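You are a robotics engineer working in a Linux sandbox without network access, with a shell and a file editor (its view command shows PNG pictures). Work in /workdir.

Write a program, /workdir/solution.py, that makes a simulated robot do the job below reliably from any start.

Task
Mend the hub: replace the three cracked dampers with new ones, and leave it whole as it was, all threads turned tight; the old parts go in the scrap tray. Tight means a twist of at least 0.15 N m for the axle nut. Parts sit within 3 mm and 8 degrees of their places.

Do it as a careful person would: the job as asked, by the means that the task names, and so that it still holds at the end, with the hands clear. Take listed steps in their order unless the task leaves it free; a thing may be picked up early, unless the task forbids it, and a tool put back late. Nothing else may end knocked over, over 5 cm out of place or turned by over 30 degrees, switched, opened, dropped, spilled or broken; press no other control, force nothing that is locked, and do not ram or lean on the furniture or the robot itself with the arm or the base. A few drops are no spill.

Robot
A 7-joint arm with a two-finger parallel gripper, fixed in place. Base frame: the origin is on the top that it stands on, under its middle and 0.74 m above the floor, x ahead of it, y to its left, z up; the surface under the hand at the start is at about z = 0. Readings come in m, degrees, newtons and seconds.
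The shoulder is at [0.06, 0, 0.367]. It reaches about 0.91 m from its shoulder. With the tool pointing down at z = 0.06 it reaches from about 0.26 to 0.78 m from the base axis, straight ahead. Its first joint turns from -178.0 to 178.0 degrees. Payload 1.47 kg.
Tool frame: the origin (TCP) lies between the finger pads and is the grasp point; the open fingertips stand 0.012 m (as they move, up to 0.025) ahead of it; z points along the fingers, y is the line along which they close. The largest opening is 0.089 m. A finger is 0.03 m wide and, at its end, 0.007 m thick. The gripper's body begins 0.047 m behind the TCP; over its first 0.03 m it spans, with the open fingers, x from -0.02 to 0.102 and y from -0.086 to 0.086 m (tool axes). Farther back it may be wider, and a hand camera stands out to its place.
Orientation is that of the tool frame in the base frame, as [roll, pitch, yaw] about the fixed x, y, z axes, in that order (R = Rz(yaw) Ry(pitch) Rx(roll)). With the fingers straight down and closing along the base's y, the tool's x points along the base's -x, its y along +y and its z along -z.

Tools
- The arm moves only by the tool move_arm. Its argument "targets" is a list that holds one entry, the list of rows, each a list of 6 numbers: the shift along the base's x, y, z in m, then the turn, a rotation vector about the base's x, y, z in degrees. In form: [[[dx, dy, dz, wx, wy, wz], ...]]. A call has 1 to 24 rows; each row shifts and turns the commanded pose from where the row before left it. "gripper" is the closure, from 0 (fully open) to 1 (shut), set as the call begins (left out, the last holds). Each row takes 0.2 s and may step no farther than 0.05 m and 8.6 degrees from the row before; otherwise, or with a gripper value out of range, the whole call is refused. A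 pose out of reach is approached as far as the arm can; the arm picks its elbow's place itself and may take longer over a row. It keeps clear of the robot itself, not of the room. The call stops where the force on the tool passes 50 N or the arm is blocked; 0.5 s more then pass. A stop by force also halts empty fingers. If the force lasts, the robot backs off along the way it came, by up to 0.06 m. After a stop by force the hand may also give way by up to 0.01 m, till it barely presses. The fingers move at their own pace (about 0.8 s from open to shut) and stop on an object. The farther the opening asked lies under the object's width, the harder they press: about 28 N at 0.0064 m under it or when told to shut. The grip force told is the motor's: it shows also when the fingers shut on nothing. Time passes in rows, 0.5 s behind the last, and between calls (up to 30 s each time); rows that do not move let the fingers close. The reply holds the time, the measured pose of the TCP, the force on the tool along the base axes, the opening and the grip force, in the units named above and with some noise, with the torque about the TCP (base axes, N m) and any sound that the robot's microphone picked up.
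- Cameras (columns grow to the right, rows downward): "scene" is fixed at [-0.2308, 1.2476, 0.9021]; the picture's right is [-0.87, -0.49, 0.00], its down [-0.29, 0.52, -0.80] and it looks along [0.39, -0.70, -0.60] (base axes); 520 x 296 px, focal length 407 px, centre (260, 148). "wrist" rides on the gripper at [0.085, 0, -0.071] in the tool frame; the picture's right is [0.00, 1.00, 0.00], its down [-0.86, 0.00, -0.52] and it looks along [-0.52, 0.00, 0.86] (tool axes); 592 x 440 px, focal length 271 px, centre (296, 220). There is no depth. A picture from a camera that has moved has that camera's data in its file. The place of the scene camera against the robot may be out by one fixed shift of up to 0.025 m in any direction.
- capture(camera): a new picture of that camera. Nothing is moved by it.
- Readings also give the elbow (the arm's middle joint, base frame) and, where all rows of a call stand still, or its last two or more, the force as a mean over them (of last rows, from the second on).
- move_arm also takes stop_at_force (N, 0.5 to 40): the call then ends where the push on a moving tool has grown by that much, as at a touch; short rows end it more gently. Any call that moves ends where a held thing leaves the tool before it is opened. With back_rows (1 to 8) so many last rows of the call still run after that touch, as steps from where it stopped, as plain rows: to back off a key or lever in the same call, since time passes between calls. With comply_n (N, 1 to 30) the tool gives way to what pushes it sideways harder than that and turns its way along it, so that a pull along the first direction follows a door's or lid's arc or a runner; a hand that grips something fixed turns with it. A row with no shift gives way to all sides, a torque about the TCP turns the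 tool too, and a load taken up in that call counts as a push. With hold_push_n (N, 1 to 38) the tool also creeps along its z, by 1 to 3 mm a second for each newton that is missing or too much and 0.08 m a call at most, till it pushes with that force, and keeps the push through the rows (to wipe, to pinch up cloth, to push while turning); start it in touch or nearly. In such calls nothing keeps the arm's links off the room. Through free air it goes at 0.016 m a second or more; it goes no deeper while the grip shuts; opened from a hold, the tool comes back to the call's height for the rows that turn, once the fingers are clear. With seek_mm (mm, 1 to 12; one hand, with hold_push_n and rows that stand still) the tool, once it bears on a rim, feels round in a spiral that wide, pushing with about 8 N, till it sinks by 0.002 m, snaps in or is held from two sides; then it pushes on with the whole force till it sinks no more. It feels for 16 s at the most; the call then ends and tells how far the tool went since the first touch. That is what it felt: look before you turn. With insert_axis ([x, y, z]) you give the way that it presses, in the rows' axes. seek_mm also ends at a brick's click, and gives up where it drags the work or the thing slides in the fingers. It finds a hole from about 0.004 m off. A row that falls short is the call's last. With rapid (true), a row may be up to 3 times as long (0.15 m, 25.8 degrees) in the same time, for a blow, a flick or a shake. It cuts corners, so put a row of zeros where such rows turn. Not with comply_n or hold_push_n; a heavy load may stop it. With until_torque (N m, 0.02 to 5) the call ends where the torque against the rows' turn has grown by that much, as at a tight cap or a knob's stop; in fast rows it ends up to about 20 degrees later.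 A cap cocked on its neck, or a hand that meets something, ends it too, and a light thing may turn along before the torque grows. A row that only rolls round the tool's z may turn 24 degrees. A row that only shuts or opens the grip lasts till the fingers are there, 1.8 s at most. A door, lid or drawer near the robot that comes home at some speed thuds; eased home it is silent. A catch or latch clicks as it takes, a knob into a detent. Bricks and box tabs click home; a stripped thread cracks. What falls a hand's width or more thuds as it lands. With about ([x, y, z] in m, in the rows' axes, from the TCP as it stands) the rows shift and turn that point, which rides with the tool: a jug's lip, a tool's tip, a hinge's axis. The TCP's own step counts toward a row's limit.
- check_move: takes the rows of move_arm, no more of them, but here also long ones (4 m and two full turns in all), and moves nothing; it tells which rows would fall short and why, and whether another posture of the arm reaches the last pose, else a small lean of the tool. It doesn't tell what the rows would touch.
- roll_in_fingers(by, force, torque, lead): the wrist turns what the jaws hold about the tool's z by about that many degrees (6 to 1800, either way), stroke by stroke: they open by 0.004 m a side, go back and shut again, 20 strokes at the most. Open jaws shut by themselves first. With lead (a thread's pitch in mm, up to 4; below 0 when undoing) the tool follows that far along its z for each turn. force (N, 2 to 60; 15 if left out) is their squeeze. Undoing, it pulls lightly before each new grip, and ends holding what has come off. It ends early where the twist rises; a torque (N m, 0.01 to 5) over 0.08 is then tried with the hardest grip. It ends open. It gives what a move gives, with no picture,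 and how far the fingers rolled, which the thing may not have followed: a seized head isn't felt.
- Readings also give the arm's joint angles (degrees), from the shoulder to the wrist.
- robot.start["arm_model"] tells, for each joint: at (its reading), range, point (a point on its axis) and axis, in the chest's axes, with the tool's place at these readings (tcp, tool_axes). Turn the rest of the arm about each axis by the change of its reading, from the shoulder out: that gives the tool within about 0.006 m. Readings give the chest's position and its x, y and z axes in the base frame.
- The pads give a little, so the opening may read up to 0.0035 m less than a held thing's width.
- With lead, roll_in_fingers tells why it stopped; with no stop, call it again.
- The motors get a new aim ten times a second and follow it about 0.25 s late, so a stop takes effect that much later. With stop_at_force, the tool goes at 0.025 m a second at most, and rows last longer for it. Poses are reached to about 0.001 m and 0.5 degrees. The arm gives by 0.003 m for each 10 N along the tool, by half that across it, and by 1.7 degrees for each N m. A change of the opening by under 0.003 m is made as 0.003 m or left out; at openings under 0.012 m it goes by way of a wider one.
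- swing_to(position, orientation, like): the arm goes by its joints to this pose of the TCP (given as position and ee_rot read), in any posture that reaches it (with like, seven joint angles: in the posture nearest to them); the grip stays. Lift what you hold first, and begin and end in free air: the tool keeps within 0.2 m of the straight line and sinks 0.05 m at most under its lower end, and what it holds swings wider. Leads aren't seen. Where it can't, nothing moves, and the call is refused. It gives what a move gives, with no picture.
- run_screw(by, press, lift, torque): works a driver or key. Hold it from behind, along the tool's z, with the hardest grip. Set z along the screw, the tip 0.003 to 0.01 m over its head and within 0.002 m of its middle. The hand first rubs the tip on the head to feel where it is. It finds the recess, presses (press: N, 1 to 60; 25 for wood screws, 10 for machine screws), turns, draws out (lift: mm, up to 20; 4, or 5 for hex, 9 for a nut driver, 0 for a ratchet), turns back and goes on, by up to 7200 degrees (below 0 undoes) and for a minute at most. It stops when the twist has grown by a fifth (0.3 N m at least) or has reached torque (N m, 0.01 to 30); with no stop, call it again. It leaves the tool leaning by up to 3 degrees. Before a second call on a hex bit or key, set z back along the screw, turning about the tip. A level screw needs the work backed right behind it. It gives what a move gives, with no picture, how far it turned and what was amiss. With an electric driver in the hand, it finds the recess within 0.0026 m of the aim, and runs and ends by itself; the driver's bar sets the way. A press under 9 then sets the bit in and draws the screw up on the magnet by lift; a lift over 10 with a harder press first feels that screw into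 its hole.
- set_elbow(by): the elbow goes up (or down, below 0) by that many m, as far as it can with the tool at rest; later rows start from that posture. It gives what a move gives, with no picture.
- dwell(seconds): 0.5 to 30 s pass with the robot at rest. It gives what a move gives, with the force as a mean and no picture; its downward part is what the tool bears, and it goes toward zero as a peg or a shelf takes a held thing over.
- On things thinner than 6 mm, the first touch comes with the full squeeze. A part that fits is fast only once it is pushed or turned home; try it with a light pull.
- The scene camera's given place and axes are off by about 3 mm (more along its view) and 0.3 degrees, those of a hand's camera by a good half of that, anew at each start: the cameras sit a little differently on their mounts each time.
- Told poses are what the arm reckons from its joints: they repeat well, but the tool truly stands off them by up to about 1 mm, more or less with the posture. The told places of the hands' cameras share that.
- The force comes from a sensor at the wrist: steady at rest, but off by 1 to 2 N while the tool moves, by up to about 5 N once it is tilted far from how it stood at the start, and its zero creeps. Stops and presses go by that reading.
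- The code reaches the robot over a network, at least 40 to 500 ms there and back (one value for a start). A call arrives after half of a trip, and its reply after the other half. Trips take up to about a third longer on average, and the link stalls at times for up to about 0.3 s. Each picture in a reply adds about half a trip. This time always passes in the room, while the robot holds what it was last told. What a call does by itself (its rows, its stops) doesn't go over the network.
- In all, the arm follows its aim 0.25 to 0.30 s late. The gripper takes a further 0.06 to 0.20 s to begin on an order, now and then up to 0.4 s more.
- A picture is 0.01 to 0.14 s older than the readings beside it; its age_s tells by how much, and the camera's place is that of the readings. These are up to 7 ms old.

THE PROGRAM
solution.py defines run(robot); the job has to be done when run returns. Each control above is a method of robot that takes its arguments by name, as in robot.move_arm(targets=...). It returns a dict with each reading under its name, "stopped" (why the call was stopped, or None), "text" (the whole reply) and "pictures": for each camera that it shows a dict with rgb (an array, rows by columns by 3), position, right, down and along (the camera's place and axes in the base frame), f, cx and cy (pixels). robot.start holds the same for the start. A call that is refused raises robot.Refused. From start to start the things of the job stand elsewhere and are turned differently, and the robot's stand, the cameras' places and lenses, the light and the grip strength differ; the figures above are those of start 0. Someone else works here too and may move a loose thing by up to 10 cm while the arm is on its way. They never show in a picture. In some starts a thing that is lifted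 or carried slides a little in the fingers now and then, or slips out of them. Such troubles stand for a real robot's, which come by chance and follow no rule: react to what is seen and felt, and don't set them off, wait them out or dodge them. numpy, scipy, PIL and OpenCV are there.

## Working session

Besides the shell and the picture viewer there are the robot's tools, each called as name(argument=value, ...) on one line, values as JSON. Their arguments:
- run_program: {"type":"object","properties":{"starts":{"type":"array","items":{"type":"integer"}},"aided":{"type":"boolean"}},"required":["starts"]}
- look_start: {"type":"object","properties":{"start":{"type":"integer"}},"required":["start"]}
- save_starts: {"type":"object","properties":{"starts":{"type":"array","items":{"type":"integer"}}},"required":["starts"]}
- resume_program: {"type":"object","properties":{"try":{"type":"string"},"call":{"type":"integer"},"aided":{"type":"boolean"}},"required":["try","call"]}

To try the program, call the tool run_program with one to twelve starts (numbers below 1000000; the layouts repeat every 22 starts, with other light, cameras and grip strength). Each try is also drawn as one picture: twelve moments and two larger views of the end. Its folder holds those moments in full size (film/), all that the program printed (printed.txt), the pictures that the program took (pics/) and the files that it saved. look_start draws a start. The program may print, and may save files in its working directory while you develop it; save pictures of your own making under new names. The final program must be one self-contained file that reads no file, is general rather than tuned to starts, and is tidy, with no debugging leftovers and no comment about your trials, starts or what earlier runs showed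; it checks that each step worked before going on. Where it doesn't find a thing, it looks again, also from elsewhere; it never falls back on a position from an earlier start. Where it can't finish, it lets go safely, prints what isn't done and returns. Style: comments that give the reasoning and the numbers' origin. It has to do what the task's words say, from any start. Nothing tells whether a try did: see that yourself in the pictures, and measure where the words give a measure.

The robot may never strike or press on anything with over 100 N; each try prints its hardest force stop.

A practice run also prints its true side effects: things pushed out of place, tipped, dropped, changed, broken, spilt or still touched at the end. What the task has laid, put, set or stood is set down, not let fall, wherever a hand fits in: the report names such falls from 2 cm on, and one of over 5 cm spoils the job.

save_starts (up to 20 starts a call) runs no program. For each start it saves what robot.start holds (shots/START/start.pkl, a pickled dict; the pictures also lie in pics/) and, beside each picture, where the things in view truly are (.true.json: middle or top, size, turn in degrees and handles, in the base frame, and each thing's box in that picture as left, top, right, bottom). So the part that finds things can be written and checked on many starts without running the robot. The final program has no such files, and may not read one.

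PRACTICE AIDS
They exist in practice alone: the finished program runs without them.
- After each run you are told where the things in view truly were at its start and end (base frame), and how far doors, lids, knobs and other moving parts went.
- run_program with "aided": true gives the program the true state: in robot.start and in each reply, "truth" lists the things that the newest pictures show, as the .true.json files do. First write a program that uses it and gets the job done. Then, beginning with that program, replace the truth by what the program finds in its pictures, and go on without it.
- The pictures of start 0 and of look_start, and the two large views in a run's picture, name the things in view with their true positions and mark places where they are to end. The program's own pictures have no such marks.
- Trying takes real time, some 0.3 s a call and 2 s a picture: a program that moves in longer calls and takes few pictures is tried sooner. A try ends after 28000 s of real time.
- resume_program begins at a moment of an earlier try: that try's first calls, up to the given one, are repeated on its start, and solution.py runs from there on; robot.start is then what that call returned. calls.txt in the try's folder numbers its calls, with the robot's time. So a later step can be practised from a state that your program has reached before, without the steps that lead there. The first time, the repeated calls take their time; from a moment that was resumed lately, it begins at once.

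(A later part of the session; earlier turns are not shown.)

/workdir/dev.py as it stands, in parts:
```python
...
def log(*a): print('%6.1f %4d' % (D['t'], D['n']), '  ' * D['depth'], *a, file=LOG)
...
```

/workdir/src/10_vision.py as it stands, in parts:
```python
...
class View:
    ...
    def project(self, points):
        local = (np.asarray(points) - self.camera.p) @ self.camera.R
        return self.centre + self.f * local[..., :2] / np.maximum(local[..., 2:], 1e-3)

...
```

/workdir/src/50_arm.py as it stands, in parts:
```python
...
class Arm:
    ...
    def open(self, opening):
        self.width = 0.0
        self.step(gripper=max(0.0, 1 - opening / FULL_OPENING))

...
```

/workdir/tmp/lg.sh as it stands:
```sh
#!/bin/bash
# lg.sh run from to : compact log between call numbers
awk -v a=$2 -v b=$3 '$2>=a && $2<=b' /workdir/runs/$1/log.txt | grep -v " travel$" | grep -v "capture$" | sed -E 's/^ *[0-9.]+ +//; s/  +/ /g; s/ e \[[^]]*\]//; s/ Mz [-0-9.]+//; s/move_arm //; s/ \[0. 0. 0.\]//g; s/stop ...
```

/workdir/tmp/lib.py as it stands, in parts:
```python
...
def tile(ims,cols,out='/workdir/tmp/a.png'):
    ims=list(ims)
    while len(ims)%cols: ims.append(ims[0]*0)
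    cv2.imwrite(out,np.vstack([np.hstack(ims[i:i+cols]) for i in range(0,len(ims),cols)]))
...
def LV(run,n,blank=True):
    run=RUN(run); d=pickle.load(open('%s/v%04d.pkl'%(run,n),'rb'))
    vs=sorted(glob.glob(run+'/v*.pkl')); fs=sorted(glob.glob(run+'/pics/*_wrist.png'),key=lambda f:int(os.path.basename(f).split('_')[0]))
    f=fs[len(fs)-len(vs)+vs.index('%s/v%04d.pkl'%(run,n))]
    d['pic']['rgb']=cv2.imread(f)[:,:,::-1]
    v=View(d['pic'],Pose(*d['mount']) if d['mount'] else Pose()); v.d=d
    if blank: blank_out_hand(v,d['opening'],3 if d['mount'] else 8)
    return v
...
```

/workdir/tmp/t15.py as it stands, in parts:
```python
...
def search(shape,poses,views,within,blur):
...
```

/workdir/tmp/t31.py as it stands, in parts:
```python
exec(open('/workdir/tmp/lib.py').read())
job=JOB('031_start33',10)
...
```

run_program(starts=[48,49,50,51,52,53,54,55], aided=true)

```text
start 48: the program ran to its end; ended at 869 s after 413 calls; force stops 0; side effects: none; picture: runs/033_start48/film.png
truly, at the start (base frame, m): rear hub middle [0.561, 0.104, 0.066], turned -154.0 degrees; rear sprocket middle [0.561, 0.104, 0.077], turned -64.0 degrees; spacer collar middle [0.561, 0.104, 0.106], turned -154.0 degrees; new damper middle [0.783, 0.329, 0.021], turned -66.0 degrees; new damper middle [0.643, 0.259, 0.021], turned -167.0 degrees; new damper middle [0.707, 0.338, 0.021], turned 161.0 degrees; axle nut middle [0.561, 0.104, 0.12], turned -154.0 degrees; hub scrap top [0.378, -0.011, 0.004], turned -139.0 degrees; scrap tray middle [0.378, -0.011, 0.018], turned -139.0 degrees
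truly, at the end (base frame, m): rear hub middle [0.561, 0.104, 0.066], turned -154.0 degrees; rear sprocket middle [0.561, 0.104, 0.077], turned -65.0 degrees; spacer collar middle [0.561, 0.104, 0.106], turned -154.0 degrees; axle nut middle [0.561, 0.104, 0.12], turned 45.0 degrees; cracked damper middle [0.359, -0.056, 0.016], turned -11.0 degrees; cracked damper middle [0.312, -0.057, 0.016], turned -149.0 degrees; cracked damper middle [0.425, 0.029, 0.016], turned 34.0 degrees; hub scrap top [0.378, -0.011, 0.004], turned -139.0 degrees; scrap tray middle [0.378, -0.011, 0.018], turned -139.0 degrees; leaflet middle [0.773, -0.036, 0.133], turned -137.0 degrees
MENDED
DROP cracked damper z93 r267; 338s #162 choose_grasp: the fingers cannot get at the cracked damper; DROP axle nut z121 r0

start 49: the program ran to its end; ended at 952 s after 579 calls; force stops 0; side effects: none; picture: runs/033_start49/film.png
truly, at the start (base frame, m): rear hub middle [0.363, 0.488, 0.066], turned -69.0 degrees; rear sprocket middle [0.363, 0.488, 0.077], turned 21.0 degrees; spacer collar middle [0.363, 0.488, 0.106], turned -69.0 degrees; new damper middle [0.295, 0.785, 0.021], turned -105.0 degrees; new damper middle [0.331, 0.618, 0.021], turned 138.0 degrees; new damper middle [0.24, 0.707, 0.021], turned 155.0 degrees; axle nut middle [0.363, 0.488, 0.12], turned -69.0 degrees; hub scrap top [0.275, 0.258, 0.004], turned -89.0 degrees; scrap tray middle [0.275, 0.258, 0.018], turned -89.0 degrees
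truly, at the end (base frame, m): rear hub middle [0.363, 0.488, 0.066], turned -69.0 degrees; rear sprocket middle [0.363, 0.488, 0.077], turned 20.0 degrees; spacer collar middle [0.363, 0.488, 0.106], turned -63.0 degrees; axle nut middle [0.363, 0.488, 0.12], turned 152.0 degrees; cracked damper middle [0.278, 0.2, 0.016], turned 71.0 degrees; cracked damper middle [0.275, 0.319, 0.016], turned 86.0 degrees; cracked damper middle [0.277, 0.244, 0.016], turned 48.0 degrees; hub scrap top [0.275, 0.258, 0.004], turned -89.0 degrees; scrap tray middle [0.275, 0.258, 0.018], turned -89.0 degrees; leaflet middle [0.575, 0.49, 0.133], turned -90.0 degrees
MENDED
513s #309 take_for_seating: the new damper will not come upright; 619s #385 take_for_seating: the new damper will not come upright; DROP new damper z70 r285

start 50: the program ran to its end; ended at 378 s after 162 calls; force stops 1, the hardest at 50 N; side effects: none; picture: runs/033_start50/film.png
truly, at the start (base frame, m): rear hub middle [0.398, -0.376, 0.066], turned 180.0 degrees; rear sprocket middle [0.398, -0.376, 0.077], turned -90.0 degrees; spacer collar middle [0.398, -0.376, 0.106], turned 180.0 degrees; new damper middle [0.57, -0.248, 0.021], turned -18.0 degrees; new damper middle [0.641, -0.26, 0.021], turned 26.0 degrees; new damper middle [0.499, -0.287, 0.021], turned 2.0 degrees; axle nut middle [0.398, -0.376, 0.12], turned 180.0 degrees; hub scrap top [0.183, -0.265, 0.004], turned 176.0 degrees; scrap tray middle [0.183, -0.265, 0.018], turned 176.0 degrees; parts board middle [0.601, -0.298, 0.005], turned -178.0 degrees
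truly, at the end (base frame, m): rear hub middle [0.396, -0.373, 0.066], turned -180.0 degrees; rear sprocket middle [0.396, -0.373, 0.077], turned -89.0 degrees; spacer collar middle [0.396, -0.373, 0.106], turned -179.0 degrees; new damper middle [0.57, -0.248, 0.021], turned -18.0 degrees; new damper middle [0.641, -0.26, 0.021], turned 26.0 degrees; new damper middle [0.499, -0.287, 0.021], turned 2.0 degrees; axle nut middle [0.354, -0.215, 0.007], turned -21.0 degrees; hub scrap top [0.183, -0.265, 0.004], turned 176.0 degrees; leaflet middle [0.396, -0.572, 0.133], turned 179.0 degrees; parts board middle [0.601, -0.298, 0.005], turned -178.0 degrees; scrap tray middle [0.183, -0.265, 0.018], turned 176.0 degrees
STOPPED at step 6 take the spacer off : the fingers cannot get at the spacer
DROP spacer z109 r0; 209s #114 set_down: the hand was held up on its way; 241s #134 choose_grasp: the fingers cannot get at the spacer; 284s #159 choose_grasp: the fingers cannot get at the spacer; 316s #160 choose_grasp: the fingers cannot get at the spacer; 347s #161 choose_grasp: the fingers cannot get at the spacer; 347s #161 choose_grasp: the fingers cannot get at the spacer; 347s #161 choose_grasp: the fingers cannot get at the spacer; 347s #161 choose_grasp: the fingers cannot get at the spacer; 347s #161 choose_grasp: the fingers cannot get at the spacer; 347s #161 choose_grasp: the fingers cannot get at the spacer; 347s #161 choose_grasp: the fingers cannot get at the spacer; 347s #

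start 51: the program ran to its end; ended at 946 s after 466 calls; force stops 0; side effects: none; picture: runs/033_start51/film.png
truly, at the start (base frame, m): rear hub middle [0.396, -0.342, 0.066], turned 174.0 degrees; rear sprocket middle [0.396, -0.342, 0.077], turned -96.0 degrees; spacer collar middle [0.396, -0.342, 0.106], turned 174.0 degrees; new damper middle [0.516, -0.232, 0.021], turned -51.0 degrees; new damper middle [0.599, -0.321, 0.021], turned -19.0 degrees; new damper middle [0.699, -0.322, 0.021], turned 103.0 degrees; axle nut middle [0.396, -0.342, 0.12], turned 174.0 degrees; hub scrap top [0.165, -0.292, 0.004], turned -173.0 degrees; parts board middle [0.609, -0.304, 0.005], turned 179.0 degrees; scrap tray middle [0.165, -0.292, 0.018], turned -173.0 degrees; leaflet middle [0.47, -0.567, 0.133], turned 176.0 degrees
truly, at the end (base frame, m): rear hub middle [0.396, -0.342, 0.066], turned 174.0 degrees; rear sprocket middle [0.397, -0.342, 0.077], turned -97.0 degrees; spacer collar middle [0.397, -0.342, 0.106], turned 174.0 degrees; axle nut middle [0.396, -0.342, 0.12], turned -72.0 degrees; cracked damper middle [0.175, -0.291, 0.016], turned 172.0 degrees; cracked damper middle [0.121, -0.299, 0.016], turned -79.0 degrees; cracked damper middle [0.224, -0.304, 0.016], turned 144.0 degrees; hub scrap top [0.165, -0.292, 0.004], turned -173.0 degrees; scrap tray middle [0.165, -0.292, 0.018], turned -173.0 degrees; leaflet middle [0.47, -0.567, 0.133], turned 176.0 degrees
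MENDED
DROP axle nut z157 r153; DROP cracked damper z113 r44; #219 REF; DROP cracked damper z77 r263; DROP sprocket z104 r335

start 52: the program ran to its end; ended at 727 s after 429 calls; force stops 0; side effects: none; picture: runs/033_start52/film.png
truly, at the start (base frame, m): rear hub middle [0.265, 0.447, 0.066], turned -95.0 degrees; rear sprocket middle [0.265, 0.447, 0.077], turned -5.0 degrees; spacer collar middle [0.265, 0.447, 0.106], turned -95.0 degrees; new damper middle [0.368, 0.719, 0.014], turned 112.0 degrees; new damper middle [0.213, 0.721, 0.021], turned -83.0 degrees; new damper middle [0.264, 0.655, 0.021], turned -33.0 degrees; axle nut middle [0.265, 0.447, 0.12], turned -95.0 degrees; hub scrap top [0.218, 0.261, 0.004], turned -89.0 degrees; leaflet middle [0.465, 0.325, 0.133], turned -91.0 degrees; scrap tray middle [0.218, 0.261, 0.018], turned -89.0 degrees
truly, at the end (base frame, m): rear hub middle [0.265, 0.447, 0.066], turned -95.0 degrees; rear sprocket middle [0.265, 0.446, 0.077], turned -5.0 degrees; axle nut middle [0.265, 0.447, 0.12], turned 100.0 degrees; cracked damper middle [0.218, 0.321, 0.016], turned 94.0 degrees; cracked damper middle [0.241, 0.203, 0.016], turned 64.0 degrees; cracked damper middle [0.217, 0.278, 0.016], turned 75.0 degrees; hub scrap top [0.218, 0.261, 0.004], turned -89.0 degrees; scrap tray middle [0.218, 0.261, 0.018], turned -89.0 degrees; leaflet middle [0.465, 0.325, 0.133], turned -91.0 degrees; parts board middle [0.233, 0.649, 0.005], turned -88.0 degrees
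MENDED
DROP new damper z6 r318; #283 REF

start 53: the program ran to its end; ended at 2042 s after 609 calls; force stops 0; side effects: hub new0 on the floor; picture: runs/033_start53/film.png
truly, at the start (base frame, m): rear hub middle [0.252, -0.525, 0.066], turned -110.0 degrees; rear sprocket middle [0.252, -0.525, 0.077], turned -20.0 degrees; spacer collar middle [0.252, -0.525, 0.106], turned -110.0 degrees; new damper middle [0.312, -0.219, 0.021], turned -68.0 degrees; new damper middle [0.272, -0.28, 0.021], turned 85.0 degrees; new damper middle [0.197, -0.38, 0.021], turned -46.0 degrees; axle nut middle [0.252, -0.525, 0.12], turned -110.0 degrees; hub scrap top [0.278, -0.733, 0.004], turned -87.0 degrees
truly, at the end (base frame, m): rear hub middle [0.252, -0.525, 0.066], turned -110.0 degrees; rear sprocket middle [0.009, -0.411, 0.021], turned -52.0 degrees; spacer collar middle [0.4, -0.545, 0.008], turned -103.0 degrees; new damper middle [0.287, -0.538, 0.058], turned -20.0 degrees; new damper middle [0.197, -0.38, 0.021], turned -46.0 degrees; axle nut middle [0.115, -0.605, 0.007], turned -25.0 degrees; cracked damper middle [0.276, -0.675, 0.016], turned -102.0 degrees; cracked damper middle [0.256, -0.708, 0.016], turned -105.0 degrees; cracked damper middle [0.315, -0.703, 0.016], turned 155.0 degrees; hub scrap top [0.278, -0.734, 0.004], turned -87.0 degrees; scrap tray middle [0.278, -0.734, 0.018], turned -87.0 degrees
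STOPPED at step 13 fit a new damper : the new damper is not to be found
DROP spacer z0 r149; DROP new damper z84 r181; DROP new damper z138 r259; 553s #281 find: the new damper is not to be found; 671s #308 find: the new damper is not to be found; 792s #335 find: the new damper is not to be found; 902s #360 find: the new damper is not to be found; 1015s #385 find: the new damper is not to be found; 1139s #414 find: the new damper is not to be found; 1270s #443 find: the new damper is not to be found; 1384s #468 find: the new damper is not to be found; 1517s #497 find: the new damper is not to be found; 1654s #528 find: the new damper is not to be found; 1788s #557 find: the new damper is not to be found; 1899s #582 find: the new damper is not to be found; 2010s

start 54: the program ran to its end; ended at 792 s after 435 calls; force stops 0; side effects: hub old2 was dropped, not set down; picture: runs/033_start54/film.png
truly, at the start (base frame, m): rear hub middle [0.191, -0.486, 0.066], turned 165.0 degrees; rear sprocket middle [0.191, -0.486, 0.077], turned -105.0 degrees; spacer collar middle [0.191, -0.486, 0.106], turned 165.0 degrees; new damper middle [0.313, -0.635, 0.021], turned 115.0 degrees; new damper middle [0.343, -0.756, 0.021], turned 159.0 degrees; new damper middle [0.151, -0.687, 0.018], turned 76.0 degrees; axle nut middle [0.191, -0.486, 0.12], turned 165.0 degrees; cracked damper middle [0.226, -0.476, 0.058], turned 15.0 degrees; hub scrap top [0.002, -0.36, 0.004], turned 137.0 degrees; scrap tray middle [0.002, -0.36, 0.018], turned 137.0 degrees; leaflet middle [-0.04, -0.749, 0.133], turned 137.0 degrees
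truly, at the end (base frame, m): rear hub middle [0.191, -0.486, 0.066], turned 165.0 degrees; rear sprocket middle [0.191, -0.486, 0.077], turned -105.0 degrees; spacer collar middle [0.191, -0.486, 0.106], turned 161.0 degrees; new damper middle [0.226, -0.476, 0.058], turned 15.0 degrees; axle nut middle [0.191, -0.486, 0.12], turned 20.0 degrees; cracked damper middle [0.003, -0.356, 0.016], turned 51.0 degrees; cracked damper middle [0.045, -0.402, 0.016], turned -47.0 degrees; cracked damper middle [0.019, -0.444, 0.016], turned -130.0 degrees; hub scrap top [0.002, -0.36, 0.004], turned 137.0 degrees; scrap tray middle [0.002, -0.36, 0.018], turned 137.0 degrees; leaflet middle [-0.04, -0.749, 0.133], turned 137.0 degrees
MENDED
DROP cracked damper z108 r202; 314s #185 choose_grasp: the fingers cannot get at the cracked damper; DROP cracked damper z145 r109; #221 REF; 530s #291 pinch: the jaws missed the new damper

start 55: the program ran to its end; ended at 428 s after 448 calls; force stops 0; side effects: none; picture: runs/033_start55/film.png
truly, at the start (base frame, m): rear hub middle [0.26, 0.338, 0.066], turned -95.0 degrees; rear sprocket middle [0.26, 0.338, 0.077], turned -5.0 degrees; spacer collar middle [0.26, 0.338, 0.106], turned -95.0 degrees; new damper middle [0.244, 0.556, 0.021], turned 117.0 degrees; new damper middle [0.23, 0.627, 0.021], turned 53.0 degrees; new damper middle [0.297, 0.486, 0.021], turned -178.0 degrees; axle nut middle [0.26, 0.338, 0.12], turned -95.0 degrees; hub scrap top [0.209, 0.143, 0.004], turned -93.0 degrees; parts board middle [0.243, 0.566, 0.005], turned -83.0 degrees; leaflet middle [0.513, 0.331, 0.133], turned -88.0 degrees; scrap tray middle [0.209, 0.143, 0.018], turned -93.0 degrees
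truly, at the end (base frame, m): rear hub middle [0.26, 0.338, 0.066], turned -95.0 degrees; rear sprocket middle [0.01, 0.535, 0.021], turned 36.0 degrees; spacer collar middle [0.356, 0.22, 0.008], turned -98.0 degrees; new damper middle [0.244, 0.556, 0.021], turned 117.0 degrees; new damper middle [0.23, 0.627, 0.021], turned 53.0 degrees; new damper middle [0.297, 0.486, 0.021], turned -178.0 degrees; axle nut middle [0.1, 0.341, 0.007], turned 23.0 degrees; cracked damper middle [0.234, 0.203, 0.016], turned 80.0 degrees; cracked damper middle [0.249, 0.111, 0.016], turned 1.0 degrees; cracked damper middle [0.371, 0.04, 0.012], turned 8.0 degrees; hub scrap top [0.209, 0.143, 0.004], turned -93.0 degrees; scrap tray middle [0.209, 0.143, 0.018], turned -93.0 degrees; leaflet middle [0.513, 0.331, 0.133], turned -88.0 degrees
STOPPED at step 11 put a cracked damper in the tray : the arm finds no way
#186 REF; #186 REF; #186 REF; #187 REF; #187 REF; #187 REF; #188 REF; #188 REF; #188 REF; #189 REF; #189 REF; #190 REF; #191 REF; #191 REF; #192 REF; 343s #192 set_down: the arm finds no way; #193 REF; #193 REF; #193 REF; #193 REF; #193 REF; #193 REF; #193 REF; #193 REF; #193 REF; #193 REF; #193 REF; #193 REF; #193 REF; #193 REF; #193 REF; 344s #193 set_down: the arm finds no way; #194 REF; #194 REF; #194 REF; #194 REF; #194 REF; #194 REF; #194 REF; #194 REF; #194 REF; #195 REF; #195 REF; #195 REF; #196 REF; #196 REF; #196 REF; 352s #196 set_down: the arm finds no way; #197 REF; #197 REF; #197 REF; #197 REF; #197 REF; #197 REF; #197 REF; #197 REF; #197 REF; #197 REF; #197 REF; #197 REF; #198
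```

```bash
cd /workdir; tmp/lg.sh 033_start50 100 134 210
```

```text
100 . saf=4.0 d=12x [ 0. 0. -24.] -> [ 354.3 -215.4 29.2] F [0.0, 0.2, 0.3] w 0.0189 ff 27.8 stopped in row 8: TOUCH as was asked; the commanded pose now lies on the row's line, as far along as the tool got
100 held_bottom
100 = 1.0
100 let_go
101 . gripper=0.61 d=1x -> [ 354.3 -215.4 29.1] F [-0.05, 0.24, -0.02] w 0.0353 ff 0.1 
102 . d=4x [ 0.6 -0.8 60. ] -> [ 353.9 -215.3 88.9] F [-0.2, 0.2, -0.2] w 0.0353 ff 0.0 
102 = 
102 confirm axle nut
103 best_fit (354.1 -215.4 0.0 | y158.4 t0.0) rating 0.63
103 = (354.1 -215.4 0.0 | y158.4 t0.0) TRUTH d=[ 0.1 -0.4 -0.5] yaw -21.0 tilt 0
103 #### STEP 6 take the spacer off
103 put_aside spacer
103 locate_part spacer
103 pinch spacer
103 choose_grasp spacer 0
103 = (0.0 0.0 27.8 | y-75.0 t180.0) w 0.022
104 . d=2x [ 0. 0. 60.8] -> [ 354.2 -215.5 150. ] F [-0.2, 0.1, -0.2] w 0.0353 ff 0.0 
105 . swing_to dq=1 q=[-46, 18, -2, 119, 1, 43, -4] -> [ 398.4 -375.9 185.8] F [-0.1, 0.1, 0.0] w 0.0353 ff 0.1 
106 . gripper=0.57 d=1x -> [ 398.4 -375.8 185.8] F [-0.02, 0.18, -0.11] w 0.0384 ff 0.1 
107 . saf=4.0 d=5x [ 0. 0. -25.] -> [ 398.4 -375.4 161.1] F [0.0, 0.3, 0.2] w 0.0384 ff 0.0 
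108 . saf=4.0 d=9x [ 0. 0. -35.] -> [ 398.5 -375.6 125.7] F [-0.3, 0.2, 0.1] w 0.0384 ff 0.1 
109 . gripper=1.0 d=1x -> [ 398.5 -375.5 125.7] F [-0.26, 0.21, 0.03] w 0.022 ff 27.7 
109 lift spacer 0.141
111 !!!! DROP spacer z109 r0
112 . d=4x [ 0. 0. 43.] -> [ 399.2 -376.8 140.3] F [-0.79, 0.76, 3.53] w 0.0112 ff 27.9 
112 MISHAP the part slipped
112 recover
113 . gripper=1.0 d=1x -> [ 399.2 -376.8 140.3] F [-0.94, 0.92, 5.27] w 0.0112 ff 27.9 
113 put_aside spacer
113 locate_part spacer
113 set_down
114 . d=1x [ 0. 0. 39.7] -> [ 395.5 -372.3 150.8] F [-1.0, 0.9, -0.8] w 0.0112 ff 28.1 stopped in row 1: the force on the tool passed its limit at 50 N (the readings are from after the stop); the commanded pose
114 MISHAP the hand was held up on its way
114 recover
115 . gripper=1.0 d=1x -> [ 395.4 -372.3 150.8] F [-1.2, 0.66, -0.52] w 0.0112 ff 28.1 
115 put_aside spacer
115 locate_part spacer
115 set_down
116 . d=1x [ 0. 0. 30.] -> [ 395.8 -372.5 180.8] F [-0.1, 0.1, 0.1] w 0.0 ff 22.8 stopped in row 1: the held thing left the tool; the commanded pose is now the measured one
116 MISHAP the part slipped
116 recover
117 . gripper=1.0 d=1x -> [ 395.7 -372.5 180.6] F [-0.18, 0.15, -0.01] w 0.0 ff 22.7 
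118 . gripper=0.82 d=1x -> [ 395.7 -372.5 180.6] F [-0.16, 0.16, 0.0] w 0.0161 ff 0.0 
119 . d=2x [ 0.1 -0.2 30. ] -> [ 395.5 -372.6 211.3] F [-0.2, 0.3, -0.1] w 0.0161 ff 0.0 
119 put_aside spacer
119 locate_part spacer
120 . swing_to dq=0 q=[-46, 16, 0, 121, 0, 43, 62] -> [ 405.2 -355.3 188.7] F [-0.2, -0.1, 0.2] w 0.0161 ff 0.1 
122 . swing_to dq=0 q=[-51, 16, 0, 122, 0, 42, -62] -> [ 376.1 -380.4 188.2] F [0.0, 0.2, 0.0] w 0.0161 ff 0.0 
123 is_fitted spacer
123 best_fit (396.4 -372.8 95.9 | y28.9 t0.0) rating 0.70
123 = False (395.7 -372.5 152.9 | y30.0 t0.3) TRUTH d=[-0.2 0.5 54.9] yaw -179.0 tilt 0
123 find spacer
124 . swing_to dq=5 q=[-43, 10, -6, 102, 1, 67, -1] -> [ 411.6 -390.2 340.8] F [-0.3, 0.1, 0.1] w 0.0161 ff 0.0 
125 examine spacer [ 0.527 -0.397 0.015]
126 . swing_to dq=0 q=[-38, 39, -1, 94, 1, 46, 61] -> [ 530. -378.1 132.2] F [-0.3, 0.2, 0.0] w 0.0161 ff 0.0 
128 . swing_to dq=0 q=[-42, 39, 0, 94, 0, 46, -62] -> [ 509.1 -403.6 132.4] F [-0.3, 0.1, 0.1] w 0.0161 ff 0.0 
129 best_fit (506.5 -411.1 2.2 | y0.4 t75.7) rating 0.41
129 = True (506.4 -411.0 1.9 | y0.3 t75.7) TRUTH d=[ 110.2 -30.2 -102.1] yaw -179.0 tilt 0
129 pinch spacer
129 choose_grasp spacer 0
129 push_out spacer
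130 . swing_to dq=0 q=[-40, 38, 0, 100, 0, 42, -41] -> [ 506.4 -379.2 116.4] F [-0.3, 0.0, -0.1] w 0.0161 ff 0.0 
131 . d=1x [ 0. 0. -20.] -> [ 506.5 -380.1 96.8] F [-0.2, 0.0, 0.1] w 0.0161 ff 0.1 
132 . gripper=1.0 d=1x -> [ 506.5 -380.1 96.7] F [-0.25, 0.13, 0.03] w 0.0 ff 22.4 
133 . saf=4.0 d=15x [ 0. 0. -60.] -> [ 506.4 -380. 36.8] F [-0.1, 0.1, -0.1] w 0.0 ff 22.3 
134 . saf=8.0 d=14x [ 0. -40. 0.] -> [ 505.8 -419.6 36.2] F [-0.2, 0.0, 0.0] w 0.0 ff 22.2 
134 MISHAP the fingers cannot get at the spacer
134 recover
```

```bash
cd /workdir && tmp/lg.sh 033_start55 176 196 330 | head -60
```

```text
176 . d=4x [ 0. 0. 127.2] -> [253.6 111.2 230.7] F [-0.7, 0.1, -0.6] w 0.0675 ff 0.0 
177 . swing_to dq=0 q=[43, -46, 0, 164, 0, 62, 0] -> [233.7 166.5 268.9] F [-0.2, -0.1, -0.7] w 0.0675 ff 0.0 
178 find_tray (209.1 144.1 0.0 | y86.3 t0.0) score 1.72
178 locate_part cracked damper
178 pinch cracked damper
178 choose_grasp cracked damper 0
178 = (7.5 0.0 38.0 | y0.0 t180.0) w 0.053
179 . swing_to dq=4 q=[-36, 9, 93, 153, -19, 29, -161] -> [234.1 302.5 144.2] F [-0.3, 0.0, -0.3] w 0.0675 ff 0.1 
180 . gripper=0.22 d=1x -> [234.2 302.4 144.2] F [-0.32, 0.02, -0.48] w 0.0675 ff 0.1 
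181 . saf=4.0 d=5x [ 0. 0. -25.] -> [234.1 302. 118.8] F [-0.5, 0.1, -0.4] w 0.0675 ff 0.0 
182 . saf=4.0 d=9x [ 0. 0. -35.] -> [233.7 302. 84.3] F [-0.4, 0.0, -0.6] w 0.0675 ff 0.1 
183 . gripper=1.0 d=1x -> [233.8 301.9 84.8] F [-0.69, -0.53, 1.82] w 0.0518 ff 26.8 
183 lift cracked damper 0.081
184 . d=3x [ 0. 0. 35.] -> [234.3 301.7 118.8] F [-0.4, 0.1, -1.0] w 0.0518 ff 27.1 
185 measure_grip
185 best_fit (238.5 308.3 79.9 | y-125.2 t0.9) rating 0.73
185 = (-8.08 -0.01 38.81 | [-0.2 -0.8 -0.3]) rate 0.73 TRUTH d=[ 0.4 0.2 -0.3] yaw -125.0 tilt 0
185 set_down
186 . d=3x [ 0. 0. 111.] -> [233.8 302.1 230.2] F [-0.6, 0.2, -0.9] w 0.0518 ff 27.1 
186 REFUSED swing_to it found no way there; nothing moved {'position': [0.19809664282810238, 0.17813465613119076, 0.23], 'orientation': [-179.79279857514675, -0.7999448834657741, 23.206198101254877], 'like': [71.62181091851957, -50.12366109719242, -21.850092463710357, 171.0, -20.03611804215953, 57.86330698563366, 44.748942115065
186 REFUSED swing_to it found no way there; nothing moved {'position': [0.26384205427244517, 0.11598294263716685, 0.23], 'orientation': [-165.55356375372313, 34.602006311567116, 129.73078273372002], 'like': [9.339797697056433, -28.746584738657038, 46.73858734017513, 157.64800062574358, -10.974481246535115, 65.00549981084714, -70
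186 REFUSED swing_to it found no way there; nothing moved {'position': [0.2314091613244233, 0.158540679463881, 0.23], 'orientation': [-146.12908734043597, -1.6528999034378287, -176.1542806511417], 'like': [-3.3971711035664236, -29.850490440476964, 62.101150769401194, 150.08474032021388, 4.190679491575642, 71.81966463531592, -137
187 . d=1x [ 0. 0. 20.] -> [233.7 302.3 250.6] F [-0.4, 0.1, -0.9] w 0.0518 ff 27.0 
187 REFUSED swing_to it found no way there; nothing moved {'position': [0.19809664282810238, 0.17813465613119076, 0.25], 'orientation': [-179.79279857514675, -0.7999448834657741, 23.206198101254877], 'like': [52.45664224446021, -49.978319612910205, 0.001048903941761391, 169.2793901107234, -0.23565578709025123, 59.9051226806678, 
187 REFUSED swing_to it found no way there; nothing moved {'position': [0.23147979950886202, 0.12101980177786426, 0.25], 'orientation': [-157.03347432468695, 29.521808963199888, 132.71271052378475], 'like': [3.33369159685488, -34.61397032095728, 53.00947883835444, 153.5329379908084, 0.760258624223195, 75.80134053685347, -82.6090
187 REFUSED swing_to it found no way there; nothing moved {'position': [0.2183539042921503, 0.15421309308051334, 0.25], 'orientation': [-142.54026556057735, -6.908138472603258, -177.1007678198211], 'like': [-3.6390343638501497, -27.670392913260798, 61.43861599543418, 146.08021704949758, 2.750405749508959, 80.55471968932535, -138
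188 . d=1x [ 0. 0. 20.] -> [234.3 302.3 270.9] F [-0.6, 0.2, -0.9] w 0.0518 ff 26.5 
188 REFUSED swing_to it found no way there; nothing moved {'position': [0.19809664282810238, 0.17813465613119076, 0.27], 'orientation': [-179.79279857514675, -0.7999448834657741, 23.206198101254877], 'like': [52.45773527227941, -51.64807686507331, 0.0063253770736278235, 166.62768584314452, -0.22178129862038032, 64.22645338067014
188 REFUSED swing_to it found no way there; nothing moved {'position': [0.23070953994636414, 0.12401819682377696, 0.27], 'orientation': [-154.95978442974453, 30.792700419133606, 133.54973401869384], 'like': [2.5484430710657033, -34.76863914828053, 53.35982958399842, 150.13841379607206, -0.4790364889269667, 80.75389152851125, -82
188 REFUSED swing_to it found no way there; nothing moved {'position': [0.2192756587996926, 0.15897366176461802, 0.27], 'orientation': [-140.88920380641972, -7.7949410404117145, -176.91353867371797], 'like': [-0.2963216683583377, -24.343468426318935, 58.035965634543025, 142.50625227213874, -0.879395657324525, 85.23236653219826, 
189 . d=1x [ 0. 0. 20.] -> [234. 302.3 290. ] F [-0.4, 0.2, -0.9] w 0.0518 ff 27.1 
189 REFUSED swing_to it found no way there; nothing moved {'position': [0.19809664282810238, 0.17813465613119076, 0.29000000000000004], 'orientation': [-179.79279857514675, -0.7999448834657741, 23.206198101254877], 'like': [52.45680120514493, -52.76745310994353, 0.011706159326268535, 163.7847886414061, -0.21043517650732166, 68.1
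189 REFUSED swing_to it found no way there; nothing moved {'position': [0.23058407312351126, 0.12914127043924462, 0.29000000000000004], 'orientation': [-153.50760968090734, 31.603961951608508, 134.04336207281452], 'like': [1.6417662299066191, -34.816701054377425, 53.640724749924, 146.61850732750443, -1.390412288668359, 85.170873
190 . swing_to dq=3 q=[-48, 30, 115, 136, -28, 102, -100] -> [221.2 164.8 289.6] F [-0.5, 0.2, -0.9] w 0.0518 ff 27.0 
190 REFUSED swing_to it found no way there; nothing moved {'position': [0.23058407312351126, 0.12914127043924462, 0.29000000000000004], 'orientation': [-153.50760968090734, 31.603961951608508, 134.04336207281452], 'like': [1.6417662299066191, -34.816701054377425, 53.640724749924, 146.61850732750443, -1.390412288668359, 85.170873
191 . d=1x [ 0. 0. 20.] -> [220.9 165. 310.2] F [-0.5, 0.1, -0.9] w 0.0518 ff 27.0 
191 REFUSED swing_to it found no way there; nothing moved {'position': [0.19809664282810238, 0.17813465613119076, 0.31000000000000005], 'orientation': [-179.79279857514675, -0.7999448834657741, 23.206198101254877], 'like': [52.45527713662386, -53.429267304698506, 0.016170984992888725, 160.77783675586994, -0.20177466797944568, 71
191 REFUSED swing_to it found no way there; nothing moved {'position': [0.2089021667794515, 0.09798326157576859, 0.31000000000000005], 'orientation': [-161.86004409044202, 53.2966795583167, 106.90244407318107], 'like': [3.788209535185442, -24.979220500578, 54.97333553131225, 143.60048305593648, -10.083824400411153, 98.4398141164
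192 . swing_to dq=1 q=[-32, 26, 101, 135, -26, 117, -57] -> [204. 115.7 310.2] F [-0.6, 0.0, -1.2] w 0.0518 ff 27.3 
192 REFUSED swing_to it found no way there; nothing moved {'position': [0.2089021667794515, 0.09798326157576859, 0.31000000000000005], 'orientation': [-161.86004409044202, 53.2966795583167, 106.90244407318107], 'like': [3.788209535185442, -24.979220500578, 54.97333553131225, 143.60048305593648, -10.083824400411153, 98.4398141164
192 MISHAP the arm finds no way
192 recover
193 . gripper=1.0 d=1x -> [203.9 115.6 310.1] F [-0.55, 0.15, -0.84] w 0.0518 ff 26.8 
193 scrap cracked damper
193 locate_part cracked damper
193 set_down
193 REFUSED swing_to it found no way there; nothing moved {'position': [0.19809664282810238, 0.17813465613119076, 0.23], 'orientation': [-179.79279857514675, -0.7999448834657741, 23.206198101254877], 'like': [71.62181091851957, -50.12366109719242, -21.850092463710357, 171.0, -20.03611804215953, 57.86330698563366, 44.748942115065
193 REFUSED swing_to it found no way there; nothing moved {'position': [0.22868055836888643, 0.06170490622759833, 0.31000000000000005], 'orientation': [153.37588614543833, 54.13694225211515, 59.649885499471544], 'like': [20.736299764578085, -23.304296631942414, 37.91792505892491, 149.54764427620466, -20.47916957861046, 96.804535
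193 REFUSED swing_to it found no way there; nothing moved {'position': [0.2094821402217812, 0.07708412684039123, 0.31000000000000005], 'orientation': [-128.7403974196316, 60.36062420864549, 141.51582406217693], 'like': [-6.505692637510573, -8.160256786386343, 69.80523921571792, 141.90532997483186, -20.34689020350906, 107.6170912
193 REFUSED swing_to it found no way there; nothing moved {'position': [0.19809664282810238, 0.17813465613119076, 0.25], 'orientation': [-179.79279857514675, -0.7999448834657741, 23.206198101254877], 'like': [52.45664224446021, -49.978319612910205, 0.001048903941761391, 169.2793901107234, -0.23565578709025123, 59.9051226806678, 
193 REFUSED swing_to it found no way there; nothing moved {'position': [0.19126376492018457, 0.07299432672963715, 0.31000000000000005], 'orientation': [171.18463894652993, 56.611339728836256, 71.44139358351445], 'like': [11.545765840352985, -26.47920046916828, 47.38320133641494, 147.7308339989975, -10.052062278198983, 100.591360
193 REFUSED swing_to it found no way there; nothing moved {'position': [0.18910638994700524, 0.08172763751776341, 0.31000000000000005], 'orientation': [-122.97249794847042, 55.19243706559868, 143.58545253316188], 'like': [-10.465129520442686, -8.289116891881092, 73.84060561966044, 141.02170837359984, -15.642622216346176, 109.445
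193 REFUSED swing_to it found no way there; nothing moved {'position': [0.19809664282810238, 0.17813465613119076, 0.27], 'orientation': [-179.79279857514675, -0.7999448834657741, 23.206198101254877], 'like': [52.45773527227941, -51.64807686507331, 0.0063253770736278235, 166.62768584314452, -0.22178129862038032, 64.22645338067014
193 REFUSED swing_to it found no way there; nothing moved {'position': [0.19353355729109165, 0.07564383349004444, 0.31000000000000005], 'orientation': [169.41841597007937, 56.9811246596901, 69.55374912702432], 'like': [11.651992316687137, -24.718086102842975, 47.45231665483632, 146.93063394080636, -10.801684817278202, 100.862982
193 REFUSED swing_to it found no way there; nothing moved {'position': [0.19045738573807147, 0.08374825117032558, 0.31000000000000005], 'orientation': [-123.69979142004553, 55.51665766551618, 143.00219207350162], 'like': [-10.771018206111563, -7.725214718636934, 74.20026413422389, 140.62517507651847, -15.894563084660549, 109.508
193 REFUSED swing_to it found no way there; nothing moved {'position': [0.19809664282810238, 0.17813465613119076, 0.29000000000000004], 'orientation': [-179.79279857514675, -0.7999448834657741, 23.206198101254877], 'like': [52.45680120514493, -52.76745310994353, 0.011706159326268535, 163.7847886414061, -0.21043517650732166, 68.1
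193 REFUSED swing_to it found no way there; nothing moved {'position': [0.19553739470382578, 0.07925673307677203, 0.31000000000000005], 'orientation': [168.0496548138918, 57.19414678769644, 68.04713177154508], 'like': [11.584441102476429, -23.08345251037531, 47.683483341342445, 146.03668319071, -11.335530843840978, 101.104320260
193 REFUSED swing_to it found no way there; nothing moved {'position': [0.19158205883934176, 0.08614235863952585, 0.31000000000000005], 'orientation': [-124.448092118902, 55.673607840849996, 142.35336898267377], 'like': [-11.154469821011608, -7.201869510388334, 74.62313884668295, 140.17584679479748, -16.042359854481592, 109.5686
193 REFUSED swing_to it found no way there; nothing moved {'position': [0.19809664282810238, 0.17813465613119076, 0.31000000000000005], 'orientation': [-179.79279857514675, -0.7999448834657741, 23.206198101254877], 'like': [52.45527713662386, -53.429267304698506, 0.016170984992888725, 160.77783675586994, -0.20177466797944568, 71
193 REFUSED swing_to it found no way there; nothing moved {'position': [0.19737528050639744, 0.08362966395013124, 0.31000000000000005], 'orientation': [167.0283079826729, 57.28916327140851, 66.87851943598733], 'like': [11.393247122674769, -21.45631675369521, 48.06064793751166, 145.01509461008547, -11.743232769484385, 101.4154024
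```

```bash
cd /workdir && cat > tmp/st2.py <<'EOF'
import re,glob,collections,numpy as np
R=collections.defaultdict(list)
for f in sorted(glob.glob('/workdir/runs/0[23]*/log.txt')):
    if int(f.split('/')[-2][:3])<24: continue
    L=open(f).read().split('\n')
    for i,l in enumerate(L):
        m=re.search(r' (examine|confirm) (axle nut|spacer|sprocket|new damper|cracked damper)',l)
        if m:
            r=None
            for k in range(i+1,min(i+80,len(L))):
                mm=re.search(r'best_fit .* rating ([\d.]+)',L[k])
                if mm: r=max(r or 0,float(mm.group(1)))
                if 'MISHAP' in L[k]: R[(m.group(1),m.group(2),'rej')].append(r or 0); break
                mm=re.search(r'= (True|False|) *\(.*TRUTH d=\[(.*?)\]',L[k])
                if mm:
                    d=np.linalg.norm([float(x) for x in mm.group(2).split()])
                    R[(m.group(1),m.group(2),'rej' if mm.group(1)=='False' else 'true' if d<5 else 'FALSE')].append(r or 0); break
                if re.search(r' = False',L[k]): R[(m.group(1),m.group(2),'rej')].append(r or 0); break
for k in sorted(R):
    v=np.sort(R[k]); print(k,len(v),v[:6] if k[2]=='true' else v[-6:],'med',np.median(v))
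EOF
python3 tmp/st2.py
```

```text
('confirm', 'axle nut', 'true') 23 [0.49 0.49 0.58 0.59 0.59 0.6 ] med 0.64
('confirm', 'cracked damper', 'rej') 8 [0.3  0.3  0.3  0.3  0.3  0.33] med 0.3
('confirm', 'cracked damper', 'true') 57 [0.29 0.29 0.29 0.31 0.34 0.34] med 0.59
('confirm', 'new damper', 'rej') 8 [0.31 0.31 0.31 0.31 0.31 0.31] med 0.31
('confirm', 'new damper', 'true') 103 [0.4  0.62 0.62 0.65 0.65 0.66] med 0.79
('confirm', 'spacer', 'rej') 4 [0.28 0.29 0.29 0.3 ] med 0.29
('confirm', 'spacer', 'true') 22 [0.3  0.42 0.43 0.44 0.52 0.52] med 0.605
('confirm', 'sprocket', 'rej') 1 [0.39] med 0.39
('confirm', 'sprocket', 'true') 29 [0.68 0.68 0.73 0.74 0.75 0.75] med 0.79
('examine', 'axle nut', 'rej') 1 [0.06] med 0.06
('examine', 'axle nut', 'true') 5 [0.6  0.63 0.66 0.69 0.73] med 0.66
('examine', 'cracked damper', 'rej') 70 [0.3  0.51 0.52 0.52 0.52 0.53] med 0.215
('examine', 'cracked damper', 'true') 33 [0.51 0.53 0.54 0.54 0.56 0.57] med 0.61
('examine', 'new damper', 'rej') 136 [0.47 0.47 0.47 0.48 0.48 0.48] med 0.0
('examine', 'new damper', 'true') 114 [0.34 0.49 0.67 0.67 0.68 0.69] med 0.82
('examine', 'spacer', 'FALSE') 3 [0.37 0.41 0.64] med 0.41
('examine', 'spacer', 'rej') 9 [0.29 0.29 0.31 0.33 0.36 0.46] med 0.29
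('examine', 'spacer', 'true') 12 [0.34 0.37 0.43 0.44 0.44 0.45] med 0.45
('examine', 'sprocket', 'true') 6 [0.7  0.73 0.76 0.78 0.81 0.84] med 0.77
```

```bash
cd /workdir && sed -i 's/| cut -c1/| sed -E "s\/ \\{.position.*\/\/; s\/; the commanded.*\/\/; s\/ F \\[([^]]*)\\]\/ F\\[\\1\\]\/" | cut -c1/' tmp/lg.sh && cat > tmp/ev.sh <<'EOF'
#!/bin/bash
# ev.sh run from to : only events
/workdir/tmp/lg.sh $1 $2 $3 ${4:-150} | grep -E "STEP|MISHAP|DROP|REFUSED|TRUTH|choose_grasp|= \(.*w 0|push_out|set_down|find |let_go|can_seat|= (True|False)$|above goal" | grep -v " choose_grasp"
EOF
chmod +x tmp/ev.sh; tmp/ev.sh 033_start54 150 260 130 | grep -v "rate 0"
```

```text
152 set_down
158 let_go
161 = (45.6 -402.1 4.0 | y-46.8 t0.0) TRUTH d=[ 0.6 -0.1 -0.1] yaw -47.0 tilt 0
161 #### STEP 10 put a cracked damper in the tray
163 = (7.5 -0.0 38.0 | y-0.0 t180.0) w 0.053
170 set_down
173 !!!! DROP cracked damper z108 r202
174 MISHAP the part slipped
179 find cracked damper
185 = True (19.3 -444.3 4.0 | y-130.2 t0.0) TRUTH d=[ 0.3 -0.3 -0.1] yaw -130.0 tilt 0
185 push_out cracked damper
185 MISHAP the fingers cannot get at the cracked damper
188 #### STEP 11 put a cracked damper in the tray
190 = (7.5 0.0 38.0 | y-0.0 t180.0) w 0.053
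197 set_down
200 !!!! DROP cracked damper z145 r109
201 MISHAP the part slipped
206 find cracked damper
212 = True (78.3 -472.1 14.0 | y92.1 t90.0) TRUTH d=[ 0.5 -0.2 0. ] yaw 104.0 tilt 90
212 = (24.8 0.0 4.9 | y180.0 t80.0) w 0.053
215 = (78.5 -472.1 14.0 | y92.3 t90.0) TRUTH d=[ 0.7 -0.2 0. ] yaw 104.0 tilt 90
220 set_down
221 REFUSED swing_to it found no way there; nothing moved
227 let_go
230 = (3.3 -357.3 4.0 | y50.7 t0.0) TRUTH d=[ 0.3 -1.3 -0.1] yaw 51.0 tilt 0
230 #### STEP 12 fit a new damper
230 = (0.0 -11.4 31.9 | y90.0 t140.0) w 0.028
235 = (343.9 -755.8 9.0 | y158.8 t0.0) TRUTH d=[ 0.9 0.2 -0.1] yaw 159.0 tilt 0
240 can_seat
240 = False
240 set_down
246 let_go
249 = (174.2 -290.3 0.0 | y171.3 t0.0) TRUTH d=[ 0.2 -1.3 -0.1] yaw 171.0 tilt 0
249 = (7.5 0.0 38.0 | y-0.0 t180.0) w 0.053
254 = (174.7 -289.5 0.0 | y171.2 t0.0) TRUTH d=[ 0.7 -0.5 -0.1] yaw 171.0 tilt 0
259 can_seat
259 = True
```

```bash
cd /workdir && grep -c DROP runs/027_start33/log.txt; tmp/ev.sh 033_start49 240 400 130 | grep -vE "can_seat|let_go|set_down" | head -50
```

```text
3
243 = (-7.63 -0.21 29.07 | [ -0. -30.3 -0.7]) rate 0.79 TRUTH d=[-0.7 0.3 -0.3] yaw -105.0 tilt 0
243 = False
247 = (-7.63 -0.18 29.19 | [ -0. -29.9 -0.6]) rate 0.81 TRUTH d=[-0.4 -0.6 -0.2] yaw -84.0 tilt 1
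252 = (114.5 340.2 0.0 | y-84.0 t0.0) TRUTH d=[-0.5 0.2 -0.1] yaw -84.0 tilt 0
252 = (-4.5 -0.0 24.3 | y-180.0 t180.0) w 0.053
257 = (114.6 340.1 0.0 | y-83.9 t0.0) TRUTH d=[-0.4 0.1 -0.1] yaw -84.0 tilt 0
262 = (-5.35 -0.16 25.02 | [ 0.2 -0.3 -0.1]) rate 0.86 TRUTH d=[-0.8 -0.7 -0.7] yaw -84.0 tilt 0
262 = False
266 = (-5.49 -0.17 25.10 | [ 0.3 -0.4 0.1]) rate 0.85 TRUTH d=[-0.6 -0.4 -0.9] yaw -100.0 tilt 0
271 = (115.0 340.4 0.0 | y-99.8 t0.0) TRUTH d=[-0. -0.6 -0.2] yaw -100.0 tilt 0
271 = (-4.5 0.0 24.3 | y-180.0 t180.0) w 0.053
276 = (115.1 340.4 0.0 | y-99.6 t0.0) TRUTH d=[ 0.1 -0.6 -0.2] yaw -100.0 tilt 0
281 = (-5.16 -0.17 25.40 | [ 0.4 -0.2 0.1]) rate 0.84 TRUTH d=[-0.5 -0.6 -0.2] yaw -100.0 tilt 0
281 = False
285 = (-5.33 -0.17 25.48 | [ 0.4 -0.4 0.2]) rate 0.85 TRUTH d=[-0.2 -1.1 -0.4] yaw -100.0 tilt 0
290 = (115.0 340.6 0.0 | y-100.0 t0.0) TRUTH d=[-0. -0.4 -0.1] yaw -100.0 tilt 0
290 = (-4.5 -0.0 24.3 | y-180.0 t180.0) w 0.053
295 = (114.7 340.5 0.0 | y-99.8 t0.0) TRUTH d=[-0.3 -0.5 -0.1] yaw -100.0 tilt 0
300 = (-5.56 -0.21 25.17 | [ 0.3 -0.3 -0.3]) rate 0.83 TRUTH d=[-0.9 -1.3 -0.7] yaw -100.0 tilt 1
300 = False
304 = (-5.70 -0.21 25.23 | [ 0.4 -0.4 -0.2]) rate 0.85 TRUTH d=[-0.3 -1.4 -0.9] yaw -99.0 tilt 0
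309 = (115.3 340.7 0.0 | y-99.2 t0.0) TRUTH d=[-0.7 -0.3 -0.1] yaw -99.0 tilt 0
309 MISHAP the new damper will not come upright
310 = (-4.5 -0.0 24.3 | y-180.0 t180.0) w 0.053
314 = (115.3 340.4 0.0 | y-99.2 t0.0) TRUTH d=[-0.7 -0.6 -0.1] yaw -99.0 tilt 0
319 = (-4.65 -0.20 25.36 | [ 0.3 0.2 -0.1]) rate 0.84 TRUTH d=[-0.5 -0.3 -0.3] yaw -99.0 tilt 0
319 = False
323 = (-4.82 -0.18 25.45 | [ 0.4 0.1 -0. ]) rate 0.85 TRUTH d=[-0.4 -0.9 -0.7] yaw -99.0 tilt 0
328 = (114.7 339.9 0.0 | y-99.3 t0.0) TRUTH d=[-0.3 -0.1 -0.1] yaw -99.0 tilt 0
328 = (-4.5 -0.0 26.3 | y180.0 t180.0) w 0.053
333 = (114.7 340.1 0.0 | y-99.3 t0.0) TRUTH d=[-0.3 0.1 -0.1] yaw -99.0 tilt 0
338 = (-4.99 -0.20 27.08 | [ 0.3 0.1 -0.3]) rate 0.82 TRUTH d=[-0.7 -0.8 -0.7] yaw -99.0 tilt 1
338 = False
342 = (-5.11 -0.21 27.16 | [ 0.3 -0. -0.2]) rate 0.84 TRUTH d=[-0.7 -1.4 -0.8] yaw -99.0 tilt 1
347 = (114.8 340.8 0.0 | y-99.5 t0.0) TRUTH d=[-0.2 -0.2 -0.1] yaw -99.0 tilt 0
347 = (-4.5 -0.0 26.3 | y-180.0 t180.0) w 0.053
352 = (114.8 340.8 0.0 | y-99.5 t0.0) TRUTH d=[-0.2 -0.2 -0.1] yaw -99.0 tilt 0
357 = (-5.15 -0.18 26.87 | [ 0.3 -0.2 -0. ]) rate 0.84 TRUTH d=[-0.5 -1.2 -0.9] yaw -100.0 tilt 0
357 = False
361 = (-5.25 -0.18 26.95 | [ 0.3 -0.3 0. ]) rate 0.86 TRUTH d=[-0.4 -0.4 -0.5] yaw -100.0 tilt 0
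366 = (114.6 340.3 0.0 | y-99.8 t0.0) TRUTH d=[-0.4 0.3 -0.1] yaw -100.0 tilt 0
366 = (-4.5 -0.0 26.3 | y180.0 t180.0) w 0.053
371 = (114.6 340.3 0.0 | y-99.7 t0.0) TRUTH d=[-0.4 0.3 -0.1] yaw -100.0 tilt 0
376 = (-5.78 -0.22 27.26 | [ 0.2 0.1 -0.3]) rate 0.84 TRUTH d=[-0.3 -0.7 -0.3] yaw -100.0 tilt 0
376 = False
380 = (-5.92 -0.20 27.33 | [ 0.2 -0. -0.3]) rate 0.85 TRUTH d=[-0.2 -0.7 -0.2] yaw -99.0 tilt 0
385 = (115.0 340.1 0.0 | y-98.9 t0.0) TRUTH d=[-0. 0.1 -0.1] yaw -99.0 tilt 0
385 MISHAP the new damper will not come upright
386 = (-4.5 -0.0 24.3 | y-180.0 t180.0) w 0.053
390 = (115.1 340.2 0.0 | y-99.0 t0.0) TRUTH d=[ 0.1 0.2 -0.1] yaw -99.0 tilt 0
```

```bash
cd /workdir && cat > tmp/sp.py <<'EOF'
exec(open('/workdir/tmp/lib.py').read())
import re
ims=[]
for f in sorted(glob.glob('/workdir/runs/0[23]*/log.txt')):
    run=f.split('/')[-2]
    if int(run[:3])<24: continue
    L=open(f).read().split('\n')
    for i,l in enumerate(L):
        if re.search(r' examine spacer',l):
            caps=[];bf=None
            for k in range(i+1,min(i+80,len(L))):
                if L[k].endswith('capture'): caps.append(int(L[k].split()[1]))
                mm=re.search(r'best_fit \((\S+) (\S+) (\S+) .* rating ([\d.]+)',L[k])
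                if mm and (bf is None or float(mm.group(4))>bf[1]): bf=(np.array([float(x) for x in mm.groups()[:3]])/1000,float(mm.group(4)))
                mm=re.search(r'= (True|False) *\(.*?(TRUTH d=\[(.*?)\].*)?$',L[k])
                if mm: break
            if bf is None or not caps: continue
            d=np.linalg.norm([float(x) for x in mm.group(3).split()]) if mm and mm.group(3) else 99
            try: v=LV(run,caps[0])
            except Exception as e: continue
            c=v.project(bf[0]+[0,0,0.005]).round().astype(int); im=cv2.copyMakeBorder(v.rgb[:,:,::-1],40,40,40,40,0)
            c=np.clip(c,0,[591,439]); im=cv2.resize(im[c[1]:c[1]+80,c[0]:c[0]+80],None,fx=2,fy=2,interpolation=cv2.INTER_CUBIC)
            cv2.putText(im,'%s %d'%(run.replace('start',''),caps[0]),(2,12),0,0.42,(0,255,255),1); cv2.putText(im,'%.2f %s d%.0f'%(bf[1],mm.group(1)[0],d),(2,154),0,0.45,(0,255,0),1)
            ims.append(im)
tile(ims,8)
print(len(ims))
EOF
python3 tmp/sp.py
```

```text
24
```

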